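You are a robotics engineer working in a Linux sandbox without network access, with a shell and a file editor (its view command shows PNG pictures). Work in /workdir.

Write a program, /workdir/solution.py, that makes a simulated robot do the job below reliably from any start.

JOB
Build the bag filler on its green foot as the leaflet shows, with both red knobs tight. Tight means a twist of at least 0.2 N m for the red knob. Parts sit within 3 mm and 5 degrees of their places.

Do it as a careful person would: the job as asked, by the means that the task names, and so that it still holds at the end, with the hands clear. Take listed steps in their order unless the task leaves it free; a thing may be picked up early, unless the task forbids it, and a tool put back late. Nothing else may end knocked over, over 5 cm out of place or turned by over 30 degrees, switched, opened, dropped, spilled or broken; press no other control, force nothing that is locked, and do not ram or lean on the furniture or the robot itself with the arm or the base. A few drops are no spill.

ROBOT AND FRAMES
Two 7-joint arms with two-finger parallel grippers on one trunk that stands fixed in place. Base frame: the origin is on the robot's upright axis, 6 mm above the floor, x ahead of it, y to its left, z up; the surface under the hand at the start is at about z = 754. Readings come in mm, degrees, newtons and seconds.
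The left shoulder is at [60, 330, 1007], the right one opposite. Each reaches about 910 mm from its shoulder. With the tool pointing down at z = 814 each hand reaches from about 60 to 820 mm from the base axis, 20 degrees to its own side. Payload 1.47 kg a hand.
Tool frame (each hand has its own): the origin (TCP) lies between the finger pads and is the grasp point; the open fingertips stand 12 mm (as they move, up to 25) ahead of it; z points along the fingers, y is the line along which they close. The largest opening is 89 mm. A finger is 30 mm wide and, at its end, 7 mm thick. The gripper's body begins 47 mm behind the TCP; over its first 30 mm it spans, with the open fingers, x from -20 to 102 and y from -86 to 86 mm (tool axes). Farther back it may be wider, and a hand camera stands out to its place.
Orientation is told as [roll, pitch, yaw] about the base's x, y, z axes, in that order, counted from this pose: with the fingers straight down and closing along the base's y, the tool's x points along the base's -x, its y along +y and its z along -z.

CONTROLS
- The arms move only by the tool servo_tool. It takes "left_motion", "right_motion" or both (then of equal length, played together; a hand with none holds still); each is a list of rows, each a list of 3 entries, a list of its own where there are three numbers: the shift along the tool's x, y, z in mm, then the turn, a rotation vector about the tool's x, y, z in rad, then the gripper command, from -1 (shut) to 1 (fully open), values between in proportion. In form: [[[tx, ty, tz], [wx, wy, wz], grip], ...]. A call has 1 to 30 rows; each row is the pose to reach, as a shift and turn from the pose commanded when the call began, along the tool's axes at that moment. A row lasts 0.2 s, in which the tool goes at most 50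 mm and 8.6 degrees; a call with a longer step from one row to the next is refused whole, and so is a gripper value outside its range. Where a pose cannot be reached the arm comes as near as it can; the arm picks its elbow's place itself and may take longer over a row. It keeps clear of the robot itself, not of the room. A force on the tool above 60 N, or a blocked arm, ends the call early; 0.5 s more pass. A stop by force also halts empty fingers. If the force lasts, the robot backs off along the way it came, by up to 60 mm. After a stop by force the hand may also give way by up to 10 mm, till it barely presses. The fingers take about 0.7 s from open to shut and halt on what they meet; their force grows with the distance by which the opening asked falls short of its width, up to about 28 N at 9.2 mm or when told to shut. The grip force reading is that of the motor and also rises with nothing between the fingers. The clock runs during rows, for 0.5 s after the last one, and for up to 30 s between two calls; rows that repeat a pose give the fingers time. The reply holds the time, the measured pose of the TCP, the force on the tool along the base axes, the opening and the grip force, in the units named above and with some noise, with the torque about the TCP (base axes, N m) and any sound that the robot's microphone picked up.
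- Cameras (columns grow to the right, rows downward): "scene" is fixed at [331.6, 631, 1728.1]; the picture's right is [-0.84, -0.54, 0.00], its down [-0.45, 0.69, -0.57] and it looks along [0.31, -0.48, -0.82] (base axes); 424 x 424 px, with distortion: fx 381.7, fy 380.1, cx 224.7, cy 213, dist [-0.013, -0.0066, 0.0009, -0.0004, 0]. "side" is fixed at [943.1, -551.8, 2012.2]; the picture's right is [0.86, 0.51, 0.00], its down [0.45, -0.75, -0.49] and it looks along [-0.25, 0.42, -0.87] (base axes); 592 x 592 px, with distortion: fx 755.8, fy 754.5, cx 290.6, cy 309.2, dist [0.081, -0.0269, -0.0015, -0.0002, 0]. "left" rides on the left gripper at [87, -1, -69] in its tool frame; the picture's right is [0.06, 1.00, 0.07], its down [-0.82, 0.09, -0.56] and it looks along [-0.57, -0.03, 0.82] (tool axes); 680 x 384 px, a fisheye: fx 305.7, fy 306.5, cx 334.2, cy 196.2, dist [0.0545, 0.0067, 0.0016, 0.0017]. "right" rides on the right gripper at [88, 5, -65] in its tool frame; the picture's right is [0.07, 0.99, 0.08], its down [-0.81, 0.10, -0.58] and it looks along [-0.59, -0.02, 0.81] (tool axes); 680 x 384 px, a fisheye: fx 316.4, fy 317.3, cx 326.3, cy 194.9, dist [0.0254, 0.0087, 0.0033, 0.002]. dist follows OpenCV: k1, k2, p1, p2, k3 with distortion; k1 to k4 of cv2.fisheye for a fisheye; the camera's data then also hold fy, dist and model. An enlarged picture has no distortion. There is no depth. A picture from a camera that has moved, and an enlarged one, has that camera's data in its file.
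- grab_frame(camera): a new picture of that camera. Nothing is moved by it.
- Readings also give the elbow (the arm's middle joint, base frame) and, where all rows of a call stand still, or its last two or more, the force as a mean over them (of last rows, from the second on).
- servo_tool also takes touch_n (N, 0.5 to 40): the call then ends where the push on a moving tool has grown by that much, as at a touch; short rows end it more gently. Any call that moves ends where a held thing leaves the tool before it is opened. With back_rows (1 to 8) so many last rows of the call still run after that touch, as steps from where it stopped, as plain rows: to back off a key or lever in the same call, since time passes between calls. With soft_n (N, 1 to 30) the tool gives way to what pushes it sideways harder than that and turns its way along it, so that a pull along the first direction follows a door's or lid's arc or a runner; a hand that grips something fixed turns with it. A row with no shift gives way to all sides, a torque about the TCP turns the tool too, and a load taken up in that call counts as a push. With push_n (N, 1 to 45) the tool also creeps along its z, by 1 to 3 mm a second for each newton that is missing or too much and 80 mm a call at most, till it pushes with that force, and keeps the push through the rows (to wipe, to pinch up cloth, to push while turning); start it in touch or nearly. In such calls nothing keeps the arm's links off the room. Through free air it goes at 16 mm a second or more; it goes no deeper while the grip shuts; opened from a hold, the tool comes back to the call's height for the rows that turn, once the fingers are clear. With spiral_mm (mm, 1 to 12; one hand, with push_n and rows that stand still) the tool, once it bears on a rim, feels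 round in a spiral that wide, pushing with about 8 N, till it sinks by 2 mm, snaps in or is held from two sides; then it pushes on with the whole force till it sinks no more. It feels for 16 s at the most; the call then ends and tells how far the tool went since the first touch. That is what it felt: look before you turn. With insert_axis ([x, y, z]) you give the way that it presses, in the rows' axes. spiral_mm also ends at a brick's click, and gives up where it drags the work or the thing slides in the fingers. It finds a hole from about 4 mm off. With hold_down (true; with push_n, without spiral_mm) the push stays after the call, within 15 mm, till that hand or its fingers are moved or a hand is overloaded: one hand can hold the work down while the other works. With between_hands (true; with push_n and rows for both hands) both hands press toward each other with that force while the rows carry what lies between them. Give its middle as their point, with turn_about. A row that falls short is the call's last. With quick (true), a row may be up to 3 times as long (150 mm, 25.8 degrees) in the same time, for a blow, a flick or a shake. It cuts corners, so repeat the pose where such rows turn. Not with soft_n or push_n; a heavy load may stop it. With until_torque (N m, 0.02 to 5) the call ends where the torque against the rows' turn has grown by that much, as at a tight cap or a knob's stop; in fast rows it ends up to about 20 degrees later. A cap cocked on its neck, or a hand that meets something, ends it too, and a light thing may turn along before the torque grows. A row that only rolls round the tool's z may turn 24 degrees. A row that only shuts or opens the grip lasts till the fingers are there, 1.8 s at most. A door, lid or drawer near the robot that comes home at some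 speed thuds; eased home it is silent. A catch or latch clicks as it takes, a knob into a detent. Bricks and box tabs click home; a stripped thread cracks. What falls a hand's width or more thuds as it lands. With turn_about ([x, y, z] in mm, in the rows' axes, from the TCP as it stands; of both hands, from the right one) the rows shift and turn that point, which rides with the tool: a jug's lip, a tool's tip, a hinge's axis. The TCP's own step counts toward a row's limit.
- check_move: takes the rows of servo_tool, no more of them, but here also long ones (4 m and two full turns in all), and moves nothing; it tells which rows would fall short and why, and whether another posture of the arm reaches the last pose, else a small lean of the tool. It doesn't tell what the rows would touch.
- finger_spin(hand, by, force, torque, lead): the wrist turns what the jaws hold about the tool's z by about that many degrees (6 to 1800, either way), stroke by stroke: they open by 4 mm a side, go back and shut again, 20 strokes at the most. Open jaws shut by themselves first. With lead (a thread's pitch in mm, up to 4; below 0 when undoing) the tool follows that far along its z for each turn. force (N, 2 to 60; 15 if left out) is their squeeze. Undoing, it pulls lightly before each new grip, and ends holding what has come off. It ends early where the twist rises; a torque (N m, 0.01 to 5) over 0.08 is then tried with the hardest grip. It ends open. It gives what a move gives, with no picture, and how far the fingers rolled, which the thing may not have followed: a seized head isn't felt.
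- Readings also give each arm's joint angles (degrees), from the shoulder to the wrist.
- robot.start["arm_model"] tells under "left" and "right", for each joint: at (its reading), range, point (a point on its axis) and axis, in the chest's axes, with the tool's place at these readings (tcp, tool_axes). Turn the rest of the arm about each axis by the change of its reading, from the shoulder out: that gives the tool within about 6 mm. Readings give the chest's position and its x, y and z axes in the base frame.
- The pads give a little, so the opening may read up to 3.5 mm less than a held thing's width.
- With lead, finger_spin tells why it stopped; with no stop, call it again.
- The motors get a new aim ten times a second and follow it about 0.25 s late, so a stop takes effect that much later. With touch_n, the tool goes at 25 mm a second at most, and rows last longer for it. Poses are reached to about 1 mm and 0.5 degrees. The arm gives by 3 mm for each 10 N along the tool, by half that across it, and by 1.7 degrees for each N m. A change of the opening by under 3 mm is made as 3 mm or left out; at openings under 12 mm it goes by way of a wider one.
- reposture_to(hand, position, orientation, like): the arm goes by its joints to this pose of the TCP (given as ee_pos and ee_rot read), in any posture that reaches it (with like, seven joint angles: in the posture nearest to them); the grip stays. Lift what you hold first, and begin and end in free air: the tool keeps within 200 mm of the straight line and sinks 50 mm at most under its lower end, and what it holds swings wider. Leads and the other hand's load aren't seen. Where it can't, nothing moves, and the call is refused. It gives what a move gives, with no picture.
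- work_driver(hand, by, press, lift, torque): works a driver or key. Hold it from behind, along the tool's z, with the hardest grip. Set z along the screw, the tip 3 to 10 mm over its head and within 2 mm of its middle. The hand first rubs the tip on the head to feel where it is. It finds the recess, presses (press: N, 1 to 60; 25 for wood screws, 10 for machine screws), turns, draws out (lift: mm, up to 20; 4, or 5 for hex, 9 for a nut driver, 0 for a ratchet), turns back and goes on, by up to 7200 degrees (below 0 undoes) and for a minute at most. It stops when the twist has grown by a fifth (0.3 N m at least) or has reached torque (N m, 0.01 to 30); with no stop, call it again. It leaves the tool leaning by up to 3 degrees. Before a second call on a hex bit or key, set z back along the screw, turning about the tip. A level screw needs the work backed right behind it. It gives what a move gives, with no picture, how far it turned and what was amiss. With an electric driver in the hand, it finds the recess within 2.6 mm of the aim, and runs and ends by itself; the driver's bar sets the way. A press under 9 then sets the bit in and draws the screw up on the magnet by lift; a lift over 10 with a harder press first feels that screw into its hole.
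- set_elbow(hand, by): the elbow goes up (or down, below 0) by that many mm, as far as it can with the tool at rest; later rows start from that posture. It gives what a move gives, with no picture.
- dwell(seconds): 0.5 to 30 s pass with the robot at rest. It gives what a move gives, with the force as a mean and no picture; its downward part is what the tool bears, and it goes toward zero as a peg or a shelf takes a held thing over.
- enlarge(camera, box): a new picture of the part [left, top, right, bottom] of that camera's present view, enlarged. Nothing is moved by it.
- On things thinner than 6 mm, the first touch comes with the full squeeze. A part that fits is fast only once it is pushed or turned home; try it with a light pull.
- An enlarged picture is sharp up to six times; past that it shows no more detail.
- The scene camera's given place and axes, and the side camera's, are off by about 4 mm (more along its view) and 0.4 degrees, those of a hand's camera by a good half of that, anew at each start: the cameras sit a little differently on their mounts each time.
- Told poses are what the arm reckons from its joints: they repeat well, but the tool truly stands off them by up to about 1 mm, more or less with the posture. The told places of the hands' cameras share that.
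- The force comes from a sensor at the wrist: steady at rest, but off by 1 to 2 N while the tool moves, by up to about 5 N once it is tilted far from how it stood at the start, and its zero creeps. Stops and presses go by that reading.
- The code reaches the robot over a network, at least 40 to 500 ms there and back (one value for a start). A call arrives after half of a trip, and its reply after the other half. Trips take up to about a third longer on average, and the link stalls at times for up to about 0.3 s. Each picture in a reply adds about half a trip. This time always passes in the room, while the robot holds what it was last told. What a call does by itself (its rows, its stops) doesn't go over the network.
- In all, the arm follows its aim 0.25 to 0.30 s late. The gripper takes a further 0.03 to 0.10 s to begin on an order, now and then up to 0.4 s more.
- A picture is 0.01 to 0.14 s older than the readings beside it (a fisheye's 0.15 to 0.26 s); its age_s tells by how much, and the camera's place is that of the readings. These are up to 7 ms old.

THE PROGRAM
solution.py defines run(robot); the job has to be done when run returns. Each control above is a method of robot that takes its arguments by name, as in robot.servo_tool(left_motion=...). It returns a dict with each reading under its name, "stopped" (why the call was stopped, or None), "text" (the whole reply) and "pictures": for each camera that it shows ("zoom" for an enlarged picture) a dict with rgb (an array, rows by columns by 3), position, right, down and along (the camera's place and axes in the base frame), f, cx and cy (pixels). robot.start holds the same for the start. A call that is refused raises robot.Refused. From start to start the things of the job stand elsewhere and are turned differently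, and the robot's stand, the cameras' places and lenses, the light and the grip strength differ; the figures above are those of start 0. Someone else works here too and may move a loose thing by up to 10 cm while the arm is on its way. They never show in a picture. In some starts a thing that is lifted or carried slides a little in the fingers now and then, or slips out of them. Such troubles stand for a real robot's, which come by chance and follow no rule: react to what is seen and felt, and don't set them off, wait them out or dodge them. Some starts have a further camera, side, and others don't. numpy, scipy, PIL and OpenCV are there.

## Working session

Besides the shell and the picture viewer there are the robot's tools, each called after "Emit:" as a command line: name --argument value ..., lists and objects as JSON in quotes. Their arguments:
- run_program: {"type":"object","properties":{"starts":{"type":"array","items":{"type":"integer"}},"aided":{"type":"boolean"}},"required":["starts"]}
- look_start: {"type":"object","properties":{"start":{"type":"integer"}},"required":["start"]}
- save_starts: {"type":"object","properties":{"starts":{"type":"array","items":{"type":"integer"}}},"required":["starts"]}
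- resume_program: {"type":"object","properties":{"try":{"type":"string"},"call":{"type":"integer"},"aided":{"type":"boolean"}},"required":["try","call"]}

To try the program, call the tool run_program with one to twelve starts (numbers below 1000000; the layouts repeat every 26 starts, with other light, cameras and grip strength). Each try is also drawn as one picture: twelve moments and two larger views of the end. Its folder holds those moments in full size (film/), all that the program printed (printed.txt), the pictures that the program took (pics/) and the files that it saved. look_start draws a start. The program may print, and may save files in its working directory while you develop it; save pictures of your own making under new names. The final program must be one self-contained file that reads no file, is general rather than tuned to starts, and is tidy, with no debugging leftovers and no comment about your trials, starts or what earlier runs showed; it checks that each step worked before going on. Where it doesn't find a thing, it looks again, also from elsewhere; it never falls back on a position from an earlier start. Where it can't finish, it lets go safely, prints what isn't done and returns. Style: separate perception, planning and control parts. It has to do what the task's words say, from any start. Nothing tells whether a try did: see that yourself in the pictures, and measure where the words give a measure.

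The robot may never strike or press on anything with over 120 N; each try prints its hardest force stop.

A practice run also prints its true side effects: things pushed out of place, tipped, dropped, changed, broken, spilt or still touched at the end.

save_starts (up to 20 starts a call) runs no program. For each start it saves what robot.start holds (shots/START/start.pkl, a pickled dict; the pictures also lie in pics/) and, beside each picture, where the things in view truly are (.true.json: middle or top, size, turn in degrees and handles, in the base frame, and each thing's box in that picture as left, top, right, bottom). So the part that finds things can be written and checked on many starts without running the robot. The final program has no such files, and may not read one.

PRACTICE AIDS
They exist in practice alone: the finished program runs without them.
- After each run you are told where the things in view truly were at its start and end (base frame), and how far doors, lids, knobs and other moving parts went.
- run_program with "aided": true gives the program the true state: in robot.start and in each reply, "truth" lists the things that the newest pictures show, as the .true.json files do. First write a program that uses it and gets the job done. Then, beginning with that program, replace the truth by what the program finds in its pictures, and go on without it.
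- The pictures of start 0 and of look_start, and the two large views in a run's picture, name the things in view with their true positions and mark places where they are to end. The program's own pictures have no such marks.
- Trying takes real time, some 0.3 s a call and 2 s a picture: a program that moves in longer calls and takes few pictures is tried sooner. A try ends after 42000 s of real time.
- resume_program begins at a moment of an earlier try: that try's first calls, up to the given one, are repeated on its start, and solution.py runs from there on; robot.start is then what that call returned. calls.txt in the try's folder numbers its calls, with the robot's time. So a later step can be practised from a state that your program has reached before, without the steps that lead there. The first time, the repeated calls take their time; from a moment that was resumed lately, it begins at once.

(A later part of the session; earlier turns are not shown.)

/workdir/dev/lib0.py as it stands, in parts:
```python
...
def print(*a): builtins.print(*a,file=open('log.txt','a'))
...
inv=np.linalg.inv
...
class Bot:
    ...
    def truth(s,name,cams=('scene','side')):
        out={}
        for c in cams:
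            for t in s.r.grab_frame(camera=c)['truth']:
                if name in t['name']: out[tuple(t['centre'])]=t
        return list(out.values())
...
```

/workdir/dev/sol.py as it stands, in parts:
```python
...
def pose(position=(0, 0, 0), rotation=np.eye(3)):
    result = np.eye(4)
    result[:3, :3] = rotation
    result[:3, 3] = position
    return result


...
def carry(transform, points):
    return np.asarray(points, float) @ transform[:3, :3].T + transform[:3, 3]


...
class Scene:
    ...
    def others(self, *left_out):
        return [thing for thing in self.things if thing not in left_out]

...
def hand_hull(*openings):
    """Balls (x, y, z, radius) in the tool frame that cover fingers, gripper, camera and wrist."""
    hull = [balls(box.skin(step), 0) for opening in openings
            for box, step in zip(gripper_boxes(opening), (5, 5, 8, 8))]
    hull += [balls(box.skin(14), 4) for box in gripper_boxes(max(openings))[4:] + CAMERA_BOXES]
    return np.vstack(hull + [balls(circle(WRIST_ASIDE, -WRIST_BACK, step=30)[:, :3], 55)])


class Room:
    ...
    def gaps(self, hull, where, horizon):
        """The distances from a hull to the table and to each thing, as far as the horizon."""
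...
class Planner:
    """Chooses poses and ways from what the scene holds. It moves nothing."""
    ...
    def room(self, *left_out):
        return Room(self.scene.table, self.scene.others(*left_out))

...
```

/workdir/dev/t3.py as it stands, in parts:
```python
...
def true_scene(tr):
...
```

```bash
            poses = [tool_at(side, stance) for stance in paced(stances, 18, 9)]
            if min(slack(side, where) for where in poses) > min(3, slack(side, hand.tool) - 1):
                cost += sum(room.crowding(hull, [where], 45, least) for where in poses)
                best = cheapest([best, (cost, stances)])
        return best and [tool_at(side, stance) for stance in paced(best[1], 28 if hand.load else 44, 7.5)]

    def viewpoint(self, hand, things, earlier):
        """A tool pose from which the hand's camera sees the things well, and otherwise than earlier views."""
        points = np.vstack([thing.skin for thing in things])
        middle = (points.min(0) + points.max(0)) / 2
        distance = 0.8 * norm(points - middle, axis=1).max() + 75
        outward = unit((middle - SHOULDERS[hand.side]) * (1, 1, 0))
        room, hull, options = self.room(), hand_hull(round(hand.opening)), []
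        for lean, roll, farther in itertools.product((0, 15, 30, 45), range(40, 321, 35), (0, 50)):
            swing = lean * np.cross(outward, UP)
            position = middle + (distance + farther) * rotation_of(np.radians(swing))[:, 2]
            tool = tool_at(hand.side, np.r_[position, swing[:2], roll])
            eye = (tool @ hand.mount)[:3, 3]
            parallax = min([angle_between(eye - middle, view.eye - middle) for view in earlier] + [40])
            cost = strain(hand.side, tool) + self.setbacks(tool) + farther / 100 + abs(roll - hand.stance[5]) / 400
            options.append((cost + 4 * (1 - parallax / 40) + (not earlier) * max(0, 1 - abs(roll - 180) / 70), tool))
        best = None
        for cost, tool in sorted(options, key=lambda option: option[0]):
            if cost >= (best[0] if best else np.inf):
                break
            camera = Camera(hand.lens, tool @ hand.mount, [(gripper_boxes(hand.opening), tool)])
            traces = [Trace(camera, [(thing.shape, thing.pose)], self.scene.screens(thing)) for thing in things]
            hidden = 1 - np.mean([len(trace.points) / trace.whole for trace in traces])
            best = cheapest([best, (cost + 5 * hidden + 3 * room.crowding(hull, [tool], 50, 15), tool)])
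        return best and best[1]

    def nearer_side(self, point):
        return min(SHOULDERS, key=lambda side: norm(point - SHOULDERS[side]))

    def tow(self):
        """How to draw the bare foot to where the arms reach all its places; None if it is well placed."""
        foot, room = self.scene.foot, self.room(self.scene.foot)
        sides = {shape: self.nearer_side(self.scene.all(shape)[0].centre) for shape in (KNOB, HOPPER)}
        needs = [(sides[KNOB], (x, 0, 235)) for x in (-SOCKET_X, SOCKET_X)] + [(sides[HOPPER], (0, 0, 240))]
        outline = balls(rectangle(105, 55, 8, step=10)[:, :3], 0)

        def shortfall(where):
            return sum(max(0, 25 - slack(side, pose(carry(where, point)) @ DOWN)) for side, point in needs)

        if shortfall(foot.pose) < 8:
            return None
        least = np.minimum(room.gaps(outline, foot.pose, 60)[:-1] - 1, 14)
        hull, best = hand_hull(TOW_GRASP.width, TOW_GRASP.opening), None
        for end, direction in itertools.product((0, 180), range(-105, 106, 15)):
            track, stops = [foot.pose @ turn("z", end)], []
            stride = 5 * (track[0] @ turn("z", direction))[:3, 0]
            while len(track) < 64:
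                hitch = carry(track[-1], (SOCKET_X, 0, 0)) + stride
                axle = carry(track[-1], (SOCKET_X - TRAILING_LENGTH, 0, 0))
                track.append(pose(hitch) @ turn("z", heading(hitch - axle)) @ shift(-SOCKET_X, 0, 0))
                gaps = room.gaps(outline, track[-1], 60)[:-1]
                if (gaps < least).any() or carry(inv(self.scene.edge) @ track[-1], outline[:, :3])[:, 0].min() < 30:
                    break
                cost = shortfall(track[-1]) / 3 + len(track) / 20 + 2 * ((1 - gaps / 60) ** 2).sum()
                if shortfall(track[-1]) < shortfall(foot.pose) - 6:
                    stops.append((cost, len(track)))
            for side, roll in itertools.product(SHOULDERS, (0, 180)) if stops else ():
                cost, length = cheapest(stops)
                tools = [where @ TOW_GRASP.tool @ turn("z", roll) for where in track[:length]]
                cost += max(strain(side, raised(tool, LIFT)) for tool in tools) + self.setbacks(tools[0])
                if cost < (best.cost if best else np.inf):
                    best = cheapest([best, Tow(cost + 3 * room.crowding(hull, tools[::2], 25, 6), side, TOW_GRASP, tools)])
        return best


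E
sed -i 's/^THREAD_PITCH = 1.25/THREAD_PITCH = 1.25\nTRAILING_LENGTH = 133.0  # drawn by a socket, the foot follows like a trailer with its axle this far behind/' src/b_shapes.py
cat > src/f_control.py <<'E'
# =============================================================================================
# Control: one hand
# =============================================================================================


class Trouble(Exception):
    """Something did not go as planned."""


class Hand:
    """An arm with its gripper and camera. hold is the pose of its load in the tool frame."""

    def __init__(self, robot, side):
        self.robot, self.side, self.sign = robot, side, 1 if side == "left" else -1
        self.load = self.hold = self.grasp = None
        self.read(robot.start)
        self.asked = self.opening
        self.lens = robot.grab_frame(camera=side)["pictures"][side]
        self.mount = inv(self.tool) @ camera_pose(self.lens)
        self.mount_error, self.white = None, np.ones(3)

    def read(self, reply):
        rotation = Rotation.from_euler("xyz", reply[f"{self.side}_ee_rot"], degrees=True).as_matrix()
        self.tool = pose(reply[f"{self.side}_ee_pos"], rotation) @ DOWN
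        self.opening = reply[f"{self.side}_gripper_width"]
        self.force = np.array(reply[f"{self.side}_contact_force"])
        self.torque = np.array(reply[f"{self.side}_wrist_torque"])
        self.stance = stance_of(self.side, self.tool)
        by_joint = 180 + self.sign * reply[f"{self.side}_joint angles"][6]
        self.stance[5] = by_joint + wrapped(self.stance[5] - by_joint)
        if self.load:
            self.load.pose = self.tool @ self.hold
            if self.opening < max(self.grasp.width - 7, 0.5):
                name, self.load = self.load.shape.name, None
                raise Trouble(f"the {name} slipped out of the fingers")

    def play(self, poses, **options):
        """Moves through tool poses, one a row; returns why it was stopped, or None.

        Rows count from the measured pose, so what the arm has fallen short of its aim is made up.
        """
        start, grip = self.tool, float(np.clip(2 * self.asked / FULL_OPENING - 1, -1, 1))
        while poses:
            batch = list(itertools.takewhile(lambda where: gap(start, where)[1] < 140, poses[:30]))
            moves = [inv(start) @ where for where in batch]
            rows = [[move[:3, 3].tolist(), vector_of(move).tolist(), grip] for move in moves]
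            reply = self.robot.servo_tool(**{f"{self.side}_motion": rows}, **options)
            self.read(reply)
            if reply["stopped"]:
                return reply["stopped"]
            start, poses = batch[-1], poses[len(batch):]
        return None

    def glide(self, goal, step=12.0, **options):
        """Moves straight to a goal, step mm a row; returns why it was stopped, or None."""
        distance, angle = gap(self.tool, goal)
        rows = int(max(distance / step, angle / 4)) + 1
        return self.play([between(self.tool, goal, (row + 1) / rows) for row in range(rows)] + [goal], **options)

    def rest(self, rows=3):
        self.play([self.tool] * rows)

    def set_opening(self, opening):
        if abs(opening - self.asked) > 1:
            self.asked = opening
            self.rest(2)

    def take(self, thing, grasp, planned):
        """Shuts the fingers on a thing that lies as grasp says from the tool pose planned."""
        off = inv(self.tool) @ planned
        self.set_opening(0)
        if not max(grasp.width - 4.5, 0.5) < self.opening < grasp.width + 5:
            found = self.opening
            self.set_opening(grasp.opening)
            raise Trouble(f"the fingers closed to {found:.0f} mm on the {thing.shape.name}")
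        centred = pose(off[:3, 3] * (1, 0, 1), rotation_of(vector_of(off) * (0, 1, 0)))
        self.load, self.grasp, self.hold = thing, grasp, centred @ inv(planned) @ thing.pose

    def release(self):
        """Opens the fingers and draws them back from the load."""
        self.load = None
        self.set_opening(self.grasp.opening)
        self.glide(backed(self.tool, self.grasp.approach))

    def view(self, points=None):
        """A new picture: the whole one, or an enlarged one of the part that shows the points."""
        if points is None:
            picture = self.robot.grab_frame(camera=self.side)["pictures"][self.side]
        else:
            camera = Camera(self.lens, self.tool @ self.mount)
            pixels = np.clip(camera.project(points), 0, camera.size)
            half = np.clip(np.ptp(pixels, axis=0).max() / 2 + 22, 40, camera.size[1] / 2)
            middle = np.clip((pixels.min(0) + pixels.max(0)) / 2, half, camera.size - half)
            box = [int(value) for value in (*(middle - half), *(middle + half))]
            picture = self.robot.enlarge(camera=self.side, box=box)["pictures"]["zoom"]
        error = np.eye(4) if self.mount_error is None else self.mount_error
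        return View(picture, camera_pose(picture) @ error, self.white, [(gripper_boxes(self.opening), self.tool)])

    def calibrate(self):
        """Learns the camera's colour cast from the table, and its true place from the fingers."""
        self.white = white_of(self.view().picture["rgb"])
        self.set_opening(FULL_OPENING)
        self.mount_error = mount_error(self.view(carry(self.tool, FINGERS.edges[:, :3])), self.tool)


# =============================================================================================
# Control: the job
# =============================================================================================

# Where the hands look over the table: x, y to the hand's own side, and the camera's forward lean.
OVERVIEWS = [(560, 200, 0), (430, 220, 0), (590, 190, 12)]
FURTHER_OVERVIEWS = [(450, 170, 8), (600, 360, 10)]
OVERVIEW_HEIGHT = 1090.0
HOVER = 22.0
# Sideways offsets that are tried when a part does not go in where it was aimed.
MISSES = [(0, 0), (0, 0), (1.4, 0), (-1.4, 0), (0, 1.4), (0, -1.4)]
TIGHT, TIGHTENING = 0.2, 0.32  # N m
MOST_TROUBLES, MOST_MOVES = 14, 45


class Builder:
    """Works through the leaflet's steps, looking before and after each."""

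    def __init__(self, robot):
        self.robot, self.scene = robot, Scene()
        self.planner = Planner(self.scene)
        self.hands = {side: Hand(robot, side) for side in SHOULDERS}
        self.working = None

    # ----- moving about

    def travel(self, hand, goal):
        way = self.planner.way(hand, goal)
        stopped = hand.play(way + [goal]) if way else "there is no clear way"
        distance, angle = gap(hand.tool, goal)
        if stopped or distance > 15 or angle > 5:
            self.planner.failed.append(goal)
            raise Trouble(f"the {hand.side} hand did not get to its goal: {stopped or 'it fell short'}")

    def park(self, hand):
        goal = tool_at(hand.side, np.array([390, 400 * hand.sign, OVERVIEW_HEIGHT, 0, 0, 180]))
        if gap(hand.tool, goal)[0] > 20:
            self.travel(hand, goal)

    def use(self, side):
        """The hand of a side, with the other one out of its way."""
        for hand in self.hands.values():
            if hand.side != side:
                self.park(hand)
        self.working = self.hands[side]
        return self.working

    def reach_in(self, hand, tool):
        """Brings the open fingers round a thing, feeling for anything in their way."""
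        for distance in (14, 4, 0):
            if hand.glide(backed(tool, distance), 5, touch_n=5):
                self.planner.failed.append(tool)
                raise Trouble("the fingers met something on their way in")

    # ----- looking

    def overlook(self, station):
        """Brings both hands to a station over the table and returns their wide views."""
        x, y, forward = station
        for hand in sorted(self.hands.values(), key=lambda hand: hand.sign * hand.tool[1, 3]):
            lean = angle_between(UP, hand.mount[:3, 2]) + forward
            self.travel(hand, shift(x, y * hand.sign, OVERVIEW_HEIGHT) @ turn("z", 180) @ turn("y", lean) @ DOWN)
            if hand.mount_error is None:
                hand.calibrate()
            hand.set_opening(14)
        return [hand.view() for hand in self.hands.values() if hand.mount_error is not None]

    def survey(self):
        """Finds all things on the table, looking from further stations while a part is missing."""
        stations = OVERVIEWS if self.scene.edge is None else OVERVIEWS[1:]
        views = [view for station in stations[:-1] for view in self.overlook(station)][-2:]
        for station in stations[-1:] + FURTHER_OVERVIEWS:
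            views = views[-2:] + self.overlook(station)

            @functools.lru_cache(maxsize=8)
            def enlarged(area):
                points = patches((area[0] - 40, area[2] + 40), (area[1] - 40, area[3] + 40), self.scene.table + np.r_[0, 100])
                return [hand.view(points) for hand in self.hands.values()]

            self.scene.survey(views, enlarged)
            missing = [shape.name for shape in self.scene.missing() if shape not in (BLOCK, BOARD)]
            if not missing:
                return
        raise Trouble("not found: " + ", ".join(missing))

    def look_at(self, hand, things):
        """Two close views of some things, from different sides."""
        hand.set_opening(FULL_OPENING)
        views = []
        while len(views) < 2:
            tool = self.planner.viewpoint(hand, things, views)
            if tool is None:
                raise Trouble(f"the {things[0].shape.name} is too far off for a close look")
            self.travel(hand, tool)
            views.append(hand.view(np.vstack([thing.skin for thing in things])))
        return views

    def locate(self, hand, thing):
        """Measures a loose thing; returns the views that show it."""
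        views = self.look_at(hand, [thing])
        if not self.scene.pin_down(thing, views):
            self.scene.forget(thing)
            raise Trouble(f"the {thing.shape.name} is not where it was seen")
        return views

    def inspect(self, hand):
        """Measures the foot and each part on it anew."""
        scene, built = self.scene, self.scene.built()
        views = self.look_at(hand, built)
        if scene.refit_built(views, (4, 4, 3, 0.01, 0.01, 4), 4.0 if len(built) == 1 else 2.0) < LIKELY:
            raise Trouble("the foot is not where it was seen")
        scene.table = scene.foot.pose[2, 3]
        for thing in built[1:]:
            shown = support(thing.shape, thing.pose, views, scene.screens(thing))[1]
            if shown > 0.5 and scene.refit(thing, views, 2.0, (1, 1, 1, 1, 1, 10)) < POSSIBLE:
                scene.forget(thing)
                raise Trouble(f"the {thing.shape.name} is not in its place")

    def confirm(self, hand, thing):
        """A new view of a thing, which has to show it where it was measured."""
        view, screens = hand.view(thing.skin), self.scene.screens(thing)
        where = fit(thing.shape, thing.pose, [view], 1.0, (0.6, 0.6, 0.6, 0.3, 0.3, 1), screens)
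        if support(thing.shape, where, [view], screens)[0] < 0.4 or not alike(thing.shape, where, thing.pose, 3, 6):
            raise Trouble(f"the {thing.shape.name} has moved")
        return view

    def check_hold(self, hand, also=()):
        """Sees how the load sits in the fingers; returns the view, which also shows some other points."""
        view = hand.view(np.vstack([hand.load.skin, *also]))
        if self.scene.refit_held(hand.load, view, hand.tool, hand.grasp) < POSSIBLE:
            raise Trouble(f"it is unclear how the {hand.load.shape.name} sits in the fingers")
        hand.hold = inv(hand.tool) @ hand.load.pose
        return view

    # ----- handling parts

    def tow_foot(self, side):
        """Draws the bare foot over the table by one of its sockets."""
        hand, foot = self.use(side), self.scene.foot
        self.inspect(hand)
        tow = self.planner.tow()
        if tow:
            hand = self.use(tow.side)
            hand.set_opening(tow.grasp.opening)
            self.travel(hand, backed(tow.tools[0], tow.grasp.approach))
            self.confirm(hand, foot)
            self.reach_in(hand, tow.tools[0])
            hand.take(foot, tow.grasp, tow.tools[0])
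            stopped = hand.play(tow.tools[1:], touch_n=25)
            hand.release()
            if stopped:
                self.planner.failed.append(tow.tools[0])
                raise Trouble("the foot did not slide freely")

    def pick(self, hand, thing, transfer, views):
        grasp, relative = transfer.grasp, inv(thing.pose) @ transfer.tool
        hand.set_opening(grasp.opening)
        self.travel(hand, backed(transfer.tool, grasp.approach))
        self.scene.refit(thing, views + [self.confirm(hand, thing)], 1.0, (1, 1, 1, 1, 1, 2))
        tool = thing.pose @ relative
        self.reach_in(hand, tool)
        hand.take(thing, grasp, tool)
        if hand.glide(self.planner.lifting(hand), 5, touch_n=12):
            self.planner.failed.append(tool)
            hand.glide(tool, 3, touch_n=15)
            hand.release()
            raise Trouble(f"the {thing.shape.name} did not come free")
        self.check_hold(hand)

    def lower(self, hand, seat, depth):
        """Lowers the load by feel toward the tool pose seat; returns how far above it the tool stopped."""
        for height in (depth + 10, depth + 5, depth + 3):
            if hand.glide(raised(seat, height), 4, touch_n=4):
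                break
        else:
            hand.glide(raised(seat, -3), 1.3, touch_n=3.5)
        return hand.tool[2, 3] - seat[2, 3]

    def lay_down(self, hand, stopover=None):
        """Sets the load down on a bare part of the table."""
        options = [(0.0, stopover)] if stopover is not None else self.planner.stopovers(hand.load)
        placings = [(cost + fall, self.planner.placing(hand, raised(where, fall)))
                    for cost, where in options for fall in (2, 8)]
        best = cheapest((cost + placing[0], placing[1]) for cost, placing in placings if placing)
        if not best:
            raise Trouble(f"there is no place to lay the {hand.load.shape.name} down")
        self.travel(hand, raised(best[1], 35))
        self.lower(hand, raised(best[1], -6), 8)
        hand.glide(raised(hand.tool, 0.7))
        hand.release()

    def aim(self, hand, step, roll=None):
        """Holds the load over its place and looks at both; returns the tool pose that seats it."""
        for _ in range(4):
            target = self.scene.target(step)
            placing = self.planner.placing(hand, target, roll)
            if not placing or (step.shape is KNOB and placing[1][2, 2] > -0.97):
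                raise Trouble(f"the {step.name} can't be put in as it is held")
            hover = raised(placing[1], step.depth + HOVER)
            place = inv(target) @ placing[1] @ hand.hold
            if max(gap(hand.tool, hover)) > 4:
                self.travel(hand, hover)
            view = self.check_hold(hand, [carry(target, corners(35, 35, step.depth))])
            if self.scene.refit_built([view], (0.8, 0.8, 0.1, 0.01, 0.01, 0.15), 1.2) < 0.4:
                raise Trouble("the foot is not where it was seen")
            seat = self.scene.target(step) @ place @ inv(hand.hold)
            if max(gap(seat, placing[1])) < 5:
                return seat
        raise Trouble(f"the {step.name} keeps sliding in the fingers")

    def insert(self, hand, step):
        """Puts the load into its place and lets go once it is seen to be in."""
        for miss in MISSES:
            seat = shift(*miss, 0) @ self.aim(hand, step)
            entered = step.depth - min(6.0, step.depth / 2)
            short = self.lower(hand, seat, step.depth)
            if 1.5 < short < entered:
                hand.glide(raised(hand.tool, -short - 2), 1.3, touch_n=8)
            if short < entered:
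                self.check_hold(hand)
                if hand.load.pose[2, 3] - self.scene.target(step)[2, 3] < entered:
                    hand.glide(raised(hand.tool, 0.7))
                    part = hand.load
                    hand.release()
                    part.pose = raised(part.pose, self.scene.target(step)[2, 3] - part.pose[2, 3])
                    return
            hand.glide(raised(seat, step.depth + HOVER), 5)
        raise Trouble(f"the {step.name} does not go in")

    def start_thread(self, hand, step):
        """Sets the held knob on its stud and turns it until a light pull shows that the thread has taken."""
        for miss in MISSES:
            seat = shift(*miss, FREE_THREAD - 0.7) @ self.aim(hand, step, roll=310)
            hand.rest()
            free = hand.force[2]
            if abs(self.lower(hand, seat, 1.0)) < 4:
                axis, start = hand.load.pose[:3, 3], raised(hand.tool, 0.3 * (hand.force[2] - free - 4))
                hand.play([raised(turned_about(axis, turn("z", -angle)) @ start, -THREAD_PITCH * angle / 360)
                           for angle in np.arange(0, hand.stance[5] - 35, 8)], until_torque=TIGHT)
                screwed = raised(hand.tool, 0.3 * (hand.force[2] - free))
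                hand.glide(raised(screwed, 2.5), 1)
                hand.rest()
                if hand.force[2] < free - 1.0:
                    hand.glide(screwed, 1)
                    knob, hand.load = hand.load, None
                    hand.set_opening(hand.grasp.width + 12)
                    knob.pose = raised(self.scene.target(step), FREE_THREAD - 1.5)
                    return knob
            hand.glide(raised(hand.tool, HOVER), 5)
        raise Trouble(f"the {step.name} does not take on its thread")

    def tighten(self, hand, knob):
        """Spins a knob that is on its thread down with the open fingers round it, until it is tight."""
        grasp = GRASPS[KNOB][0]
        roll = np.clip(hand.stance[5], 120, 240)
        tool = tool_at(hand.side, np.r_[knob.pose[:3, 3] + grasp.tool[:3, 3], 0, 0, roll])
        if gap(hand.tool, tool)[0] > 12:
            hand.set_opening(grasp.opening)
            self.travel(hand, backed(tool, grasp.approach))
            self.reach_in(hand, tool)
        for _ in range(2):
            hand.glide(tool)
        for _ in range(4):
            reply = self.robot.finger_spin(hand=hand.side, by=1800, lead=THREAD_PITCH, torque=TIGHTENING)
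            hand.read(reply)
            hand.asked = hand.opening
            knob.tight = "rose to the torque" in (reply["stopped"] or "")
            if knob.tight:
                break
        knob.pose = raised(knob.pose, max(hand.tool[2, 3] - tool[2, 3], self.scene.table + PLATE_TOP - knob.pose[2, 3]))
        hand.glide(backed(hand.tool, grasp.approach))
        if not knob.tight:
            raise Trouble("the knob does not get tight")

    # ----- the whole job

    def advance(self):
        """Makes the next move; returns True once a last look has shown that all is done."""
        scene, planner = self.scene, self.planner
        steps = scene.open_steps()
        if not steps:
            self.inspect(self.use(self.working.side))
            return not scene.open_steps()
        step, tow = steps[0], len(scene.built()) == 1 and planner.tow()
        if tow:
            self.tow_foot(tow.side)
        elif scene.part_at(step):
            hand = self.use(planner.nearer_side(scene.part_at(step).centre))
            self.inspect(hand)
            if scene.part_at(step):
                self.tighten(hand, scene.part_at(step))
        else:
            self.bring(step)
        return False

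    def bring(self, step):
        """Takes a loose part to its place, or to a stopover on the way there."""
        scene, planner = self.scene, self.planner
        plans = [(planner.transfer(thing, scene.target(step)), thing) for thing in scene.loose(step.shape)]
        if not plans:
            raise Trouble(f"no {step.shape.name} is at hand")
        plan, thing = min(plans, key=lambda entry: entry[0].cost if entry[0] else np.inf)
        hand = self.use(plan.side if plan else planner.nearer_side(thing.centre))
        self.inspect(hand)
        if scene.open_steps()[0] != step:
            return
        views = self.locate(hand, thing)
        if thing in scene.built():
            return
        plan = planner.transfer(thing, scene.target(step), [hand.side])
        if not plan:
            raise Trouble(f"there is no way to take the {thing.shape.name}")
        self.pick(hand, thing, plan, views)
        if plan.stopover is not None:
            self.lay_down(hand, plan.stopover)
        elif step.shape is KNOB:
            self.tighten(hand, self.start_thread(hand, step))
        else:
            self.insert(hand, step)

    def free_hands(self):
        """Lays down what the hands hold and draws them back from whatever is near."""
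        for hand in self.hands.values():
            if hand.load:
                self.lay_down(hand)
            hull = hand_hull(round(hand.opening))
            if self.planner.room().gaps(hull, hand.tool, 20).min() < 15:
                hand.glide(backed(hand.tool, 60))

    def build(self):
        """Builds the filler; returns the names of the steps that could not be done."""
        troubles, surveyed, done = 0, False, False
        for _ in range(MOST_MOVES):
            try:
                if not surveyed:
                    self.free_hands()
                    self.survey()
                    surveyed = True
                done = self.advance()
            except (Trouble, self.robot.Refused) as trouble:
                print(f"Trouble: {trouble}")
                troubles, surveyed = troubles + 1, False
            if done or troubles > MOST_TROUBLES:
                break
        return [] if done else [step.name for step in self.scene.open_steps()] or ["last check"]

    def stand_clear(self):
        try:
            self.free_hands()
            for hand in self.hands.values():
                self.park(hand)
        except (Trouble, self.robot.Refused) as trouble:
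            print(f"The hands could not be cleared: {trouble}")


def run(robot):
    builder = Builder(robot)
    undone = builder.build()
    builder.stand_clear()
    print("Not done: " + ", ".join(undone) if undone else "The bag filler is built and both knobs are tight.")
E
dev/build.sh; cd dev; cat > t3.py <<'E'
from data import *
from multiprocessing import Pool
def true_scene(tr):
    S=Scene();S.table=[t for t in tr if 'foot' in t['name']][0]['foot_top_z'][0]
    for t in tr:
        if t['name'] in NAMES:
            sh,cz=NAMES[t['name']]
            if any(norm(carry(o.pose,[0,0,cz])-t['centre'])<8 for o in S.all(sh)): continue
            T=pose(t['centre'])@turn('z',t['yaw'])@turn('y',t['tilt'] if t['tilt']>20 else 0)@shift(0,0,-cz);S.things.append(Thing(sh,T))
            if sh is BOARD: S.things.append(Thing(FITTINGS,T))
    S.edge=pose(S.foot.pose[:3,3]-[335,0,0]);S.bare_spots=[s for s in np.array(patches(range(380,700,30),range(-450,451,30),(S.table,))) if carry(inv(S.edge),s)[0]>90]
    return S
def job(s):
    S=true_scene(truth(s));P=Planner(S);t0=time.time();out=f'{s}:'
    if S.missing(): return out+' missing '+str([m.name for m in S.missing()])
    for _ in range(3):
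        w=P.tow()
        if not w: break
        S.foot.pose=w.tools[-1]@inv(w.tools[0])@S.foot.pose;out+=f' tow {w.side[0]}{5*len(w.tools)}/{w.cost:.0f}'
    out+=f' foot {S.foot.centre[:2].round()} {wrapped(heading(S.foot.pose[:3,0]),180):.0f}'
    for st in STEPS:
        for _ in range(3):
            pl=[(P.transfer(t,S.target(st)),t) for t in S.loose(st.shape)];p,t=min(pl,key=lambda e:e[0].cost if e[0] else 1e9)
            if not p: out+=f' {st.shape.name} NONE';t.pose=S.target(st);break
            out+=f' | {st.shape.name} {p.side[0]} {angle_between(-UP,p.grasp.tool[:3,2]):.0f} c{p.cost:.0f}'+('' if p.stopover is None else ' RELAY')
            t.pose=S.target(st) if p.stopover is None else p.stopover
            if p.stopover is None: break
    return out+f' {time.time()-t0:.0f}s'
if __name__=='__main__':
    for o in Pool(2).imap(job,range(26)): print(o,flush=True)
E
time python t3.py
```

```text
0: tow r190/2 foot [543.  -0.] -1 | leg l 0 c0 | leg l 0 c0 | cup r 0 c0 | plate r 0 c3 | knob l 0 c3 | knob l 0 c3 | hopper r 0 c0 1s
1: tow l160/2 foot [561.  -2.] 22 | leg l 0 c0 | leg l 0 c0 | cup r 0 c0 | plate r 0 c1 | knob l 0 c3 | knob l 0 c3 | hopper r 0 c0 1s
2: tow l185/2 foot [468. -95.] -8 | leg l 0 c0 | leg l 0 c0 | cup r 0 c0 | plate r 0 c5 | knob r 0 c3 | knob l 0 c3 | hopper r 0 c0 2s
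3: missing ['hopper board']
4: tow l275/3 foot [546. -26.] 19 | leg l 0 c0 | leg l 0 c0 | cup r 30 c4 | plate r 0 c1 | knob l 0 c3 | knob l 0 c3 | hopper r 0 c0 1s
5: tow l135/2 foot [ 434. -123.] -15 | leg l 0 c0 | leg l 0 c0 | cup r 0 c0 | plate r 15 c7 | knob r 0 c3 | knob r 0 c3 | hopper r 0 c0 2s
6: missing ['hopper board']
7: tow l205/2 foot [ 449. -145.] 13 | leg l 0 c0 | leg l 0 c0 | cup r 0 c0 plate NONE | knob r 0 c3 | knob l 0 c3 | hopper r 0 c0 2s
8: missing ['hopper board']
9: tow l105/1 foot [578.  66.] 8 | leg l 0 c0 | leg l 0 c0 | cup r 0 c0 | plate l 0 c1 | knob l 0 c3 | knob l 0 c3 | hopper r 0 c0 1s
10: tow l130/2 foot [560.  40.] -6 | leg l 0 c0 | leg l 0 c0 | cup r 110 c13 RELAY | cup l 58 c7 | plate r 0 c1 | knob l 0 c3 | knob l 0 c3 | hopper r 0 c0 4s
11: missing ['hopper board']
12: missing ['leg block']
13: tow l35/1 foot [531.  20.] -29 | leg l 0 c0 | leg l 0 c0 | cup r 0 c0 | plate r 0 c1 | knob l 0 c3 | knob l 0 c3 | hopper r 0 c0 1s
14: tow l105/1 foot [513. -23.] -16 | leg l 0 c0 | leg l 0 c0 | cup r 0 c0 | plate r 0 c1 | knob r 0 c3 | knob l 0 c3 | hopper r 0 c0 1s
15: missing ['hopper board']
16: tow l130/2 foot [ 440. -140.] 2 | leg l 0 c0 | leg l 0 c0 | cup r 0 c0 | plate r 0 c1 | knob r 0 c3 | knob r 0 c3 | hopper r 50 c8 1s
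17: missing ['hopper board']
18: tow l140/2 foot [547.   4.] -2 | leg l 0 c0 | leg l 0 c0 | cup r 0 c0 | plate r 0 c1 | knob l 0 c3 | knob l 0 c3 | hopper r 0 c0 1s
19: tow l80/1 foot [554. -32.] 25 | leg l 0 c0 | leg l 0 c0 | cup r 0 c0 | plate r 0 c2 | knob l 0 c3 | knob l 0 c3 | hopper r 0 c0 1s
20: missing ['hopper board']
21: missing ['hopper board']
22: missing ['leg block', 'hopper board']
23: tow r230/5 foot [515. -31.] -32 | leg l 0 c0 | leg l 15 c1 | cup r 0 c0 | plate r 0 c1 | knob r 0 c3 | knob l 0 c3 | hopper r 0 c0 1s
24: tow l100/1 foot [584.  54.] 36 | leg l 0 c0 | leg l 0 c0 | cup r 45 c8 | plate r 0 c4 | knob l 0 c3 | knob l 0 c3 | hopper l 20 c6 1s
25: tow r90/1 foot [ 605. -174.] 14 | leg r 15 c1 | leg l 15 c1 | cup r 0 c0 | plate r 0 c4 | knob r 0 c3 | knob r 0 c3 | hopper r 0 c0 1s
real	0m12.885s
user	0m24.211s
sys	0m0.067s
```

```bash
cd /workdir/dev; cat > v5.py <<'E'
from t3 import *
for s in (2,5,7,25,0,24):
    S=true_scene(truth(s));p=S.all(PLATE)[0];S.things=S.others(*S.all(CUP),S.foot);R=Planner(S).room(p)
    print(s,'hopper in plate frame',carry(inv(p.pose),S.all(HOPPER)[0].pose[:3,3]),[t['tilt'] for t in truth(s) if 'bridge' in t['name']],p.pose[2,3]-S.table)
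    for g in GRASPS[PLATE][2:24:4]:
        T=p.pose@g.tool;G=R.gaps(hand_hull(g.width,g.opening),T,14);print('   ',g.tool[:3,3],g.opening,{t.shape.name:round(float(x),1) for (t,_,_),x in zip(R.bounds,G) if x<14})
print({k.name:len(v) for k,v in GRASPS.items()})
E
python v5.py
```

```text
2 hopper in plate frame [  24.14 -119.63   -6.5 ] [0] 18.0
    [-0.    0.   19.61] 61 {'hopper board': 7.3, "board's fittings": 13.5, 'hopper': -1.6}
    [-0.    0.   24.31] 61 {'hopper board': 12.0, "board's fittings": 13.6, 'hopper': -1.8}
    [18.    0.   19.61] 61 {'hopper board': 7.3, "board's fittings": -3.0, 'hopper': -1.8}
    [18.    0.   24.31] 61 {'hopper board': 12.0, "board's fittings": 1.7, 'hopper': -2.0}
    [-18.     0.    19.61] 61 {'hopper board': 7.3, 'hopper': 3.2}
    [-18.     0.    24.31] 61 {'hopper board': 12.0, 'hopper': 2.0}
5 hopper in plate frame [-62.83 -95.17  -4.5 ] [5] 16.0
    [-0.    0.   19.61] 61 {'hopper board': 5.3, "board's fittings": -3.3, 'hopper': -0.4}
    [-0.    0.   24.31] 61 {'hopper board': 10.0, "board's fittings": -0.3, 'hopper': -0.4}
    [18.    0.   19.61] 61 {'hopper board': 5.3, "board's fittings": -4.6}
    [18.    0.   24.31] 61 {'hopper board': 10.0, "board's fittings": -0.3}
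    [-18.     0.    19.61] 61 {'hopper board': 5.3, "board's fittings": 6.6, 'hopper': -11.4}
    [-18.     0.    24.31] 61 {'hopper board': 10.0, "board's fittings": 6.8, 'hopper': -11.9}
7 hopper in plate frame [28.56 95.43 -4.5 ] [5] 15.0
    [-0.    0.   19.61] 61 {'hopper board': 4.3, "board's fittings": 5.9, 'hopper': -11.4}
    [-0.    0.   24.31] 61 {'hopper board': 9.0, "board's fittings": 5.9, 'hopper': -12.1}
    [18.    0.   19.61] 61 {'hopper board': 4.3, "board's fittings": 10.7, 'hopper': -11.4}
    [18.    0.   24.31] 61 {'hopper board': 9.0, "board's fittings": 11.4, 'hopper': -12.2}
    [-18.     0.    19.61] 61 {'hopper board': 4.3, "board's fittings": -1.6, 'hopper': -11.4}
    [-18.     0.    24.31] 61 {'hopper board': 9.0, "board's fittings": -1.3, 'hopper': -11.9}
25 hopper in plate frame [  24.03 -127.9    -7.5 ] [0] 18.0
    [-0.    0.   19.61] 61 {'hopper board': 7.3, "board's fittings": 5.0, 'hopper': 6.5}
    [-0.    0.   24.31] 61 {'hopper board': 12.0, "board's fittings": 5.7, 'hopper': 5.1}
    [18.    0.   19.61] 61 {'hopper board': 7.3, 'hopper': 6.4}
    [18.    0.   24.31] 61 {'hopper board': 12.0, 'hopper': 4.9}
    [-18.     0.    19.61] 61 {'hopper board': 7.3, "board's fittings": -3.0, 'hopper': 9.9}
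    [-18.     0.    24.31] 61 {'hopper board': 12.0, "board's fittings": 1.7, 'hopper': 8.4}
0 hopper in plate frame [ 86.16 150.67  -5.5 ] [7] 14.0
    [-0.    0.   19.61] 61 {'hopper board': 3.3, "board's fittings": -4.6}
    [-0.    0.   24.31] 61 {'hopper board': 8.0, "board's fittings": -2.3}
    [18.    0.   19.61] 61 {'hopper board': 3.3, "board's fittings": -3.2}
    [18.    0.   24.31] 61 {'hopper board': 8.0, "board's fittings": -2.3}
    [-18.     0.    19.61] 61 {'hopper board': 3.3, "board's fittings": 11.4}
    [-18.     0.    24.31] 61 {'hopper board': 8.0, "board's fittings": 11.4}
24 hopper in plate frame [ 78.83 200.57   1.41] [7] 13.0
    [-0.    0.   19.61] 61 {'hopper board': 2.3, "board's fittings": -1.3}
    [-0.    0.   24.31] 61 {'hopper board': 7.0, "board's fittings": -1.3}
    [18.    0.   19.61] 61 {'hopper board': 2.3, "board's fittings": -3.7}
    [18.    0.   24.31] 61 {'hopper board': 7.0, "board's fittings": -3.3}
    [-18.     0.    19.61] 61 {'hopper board': 2.3, "board's fittings": 1.6}
    [-18.     0.    24.31] 61 {'hopper board': 7.0, "board's fittings": 1.6}
{'leg': 36, 'cup': 40, 'plate': 40, 'knob': 32, 'hopper': 30}
```

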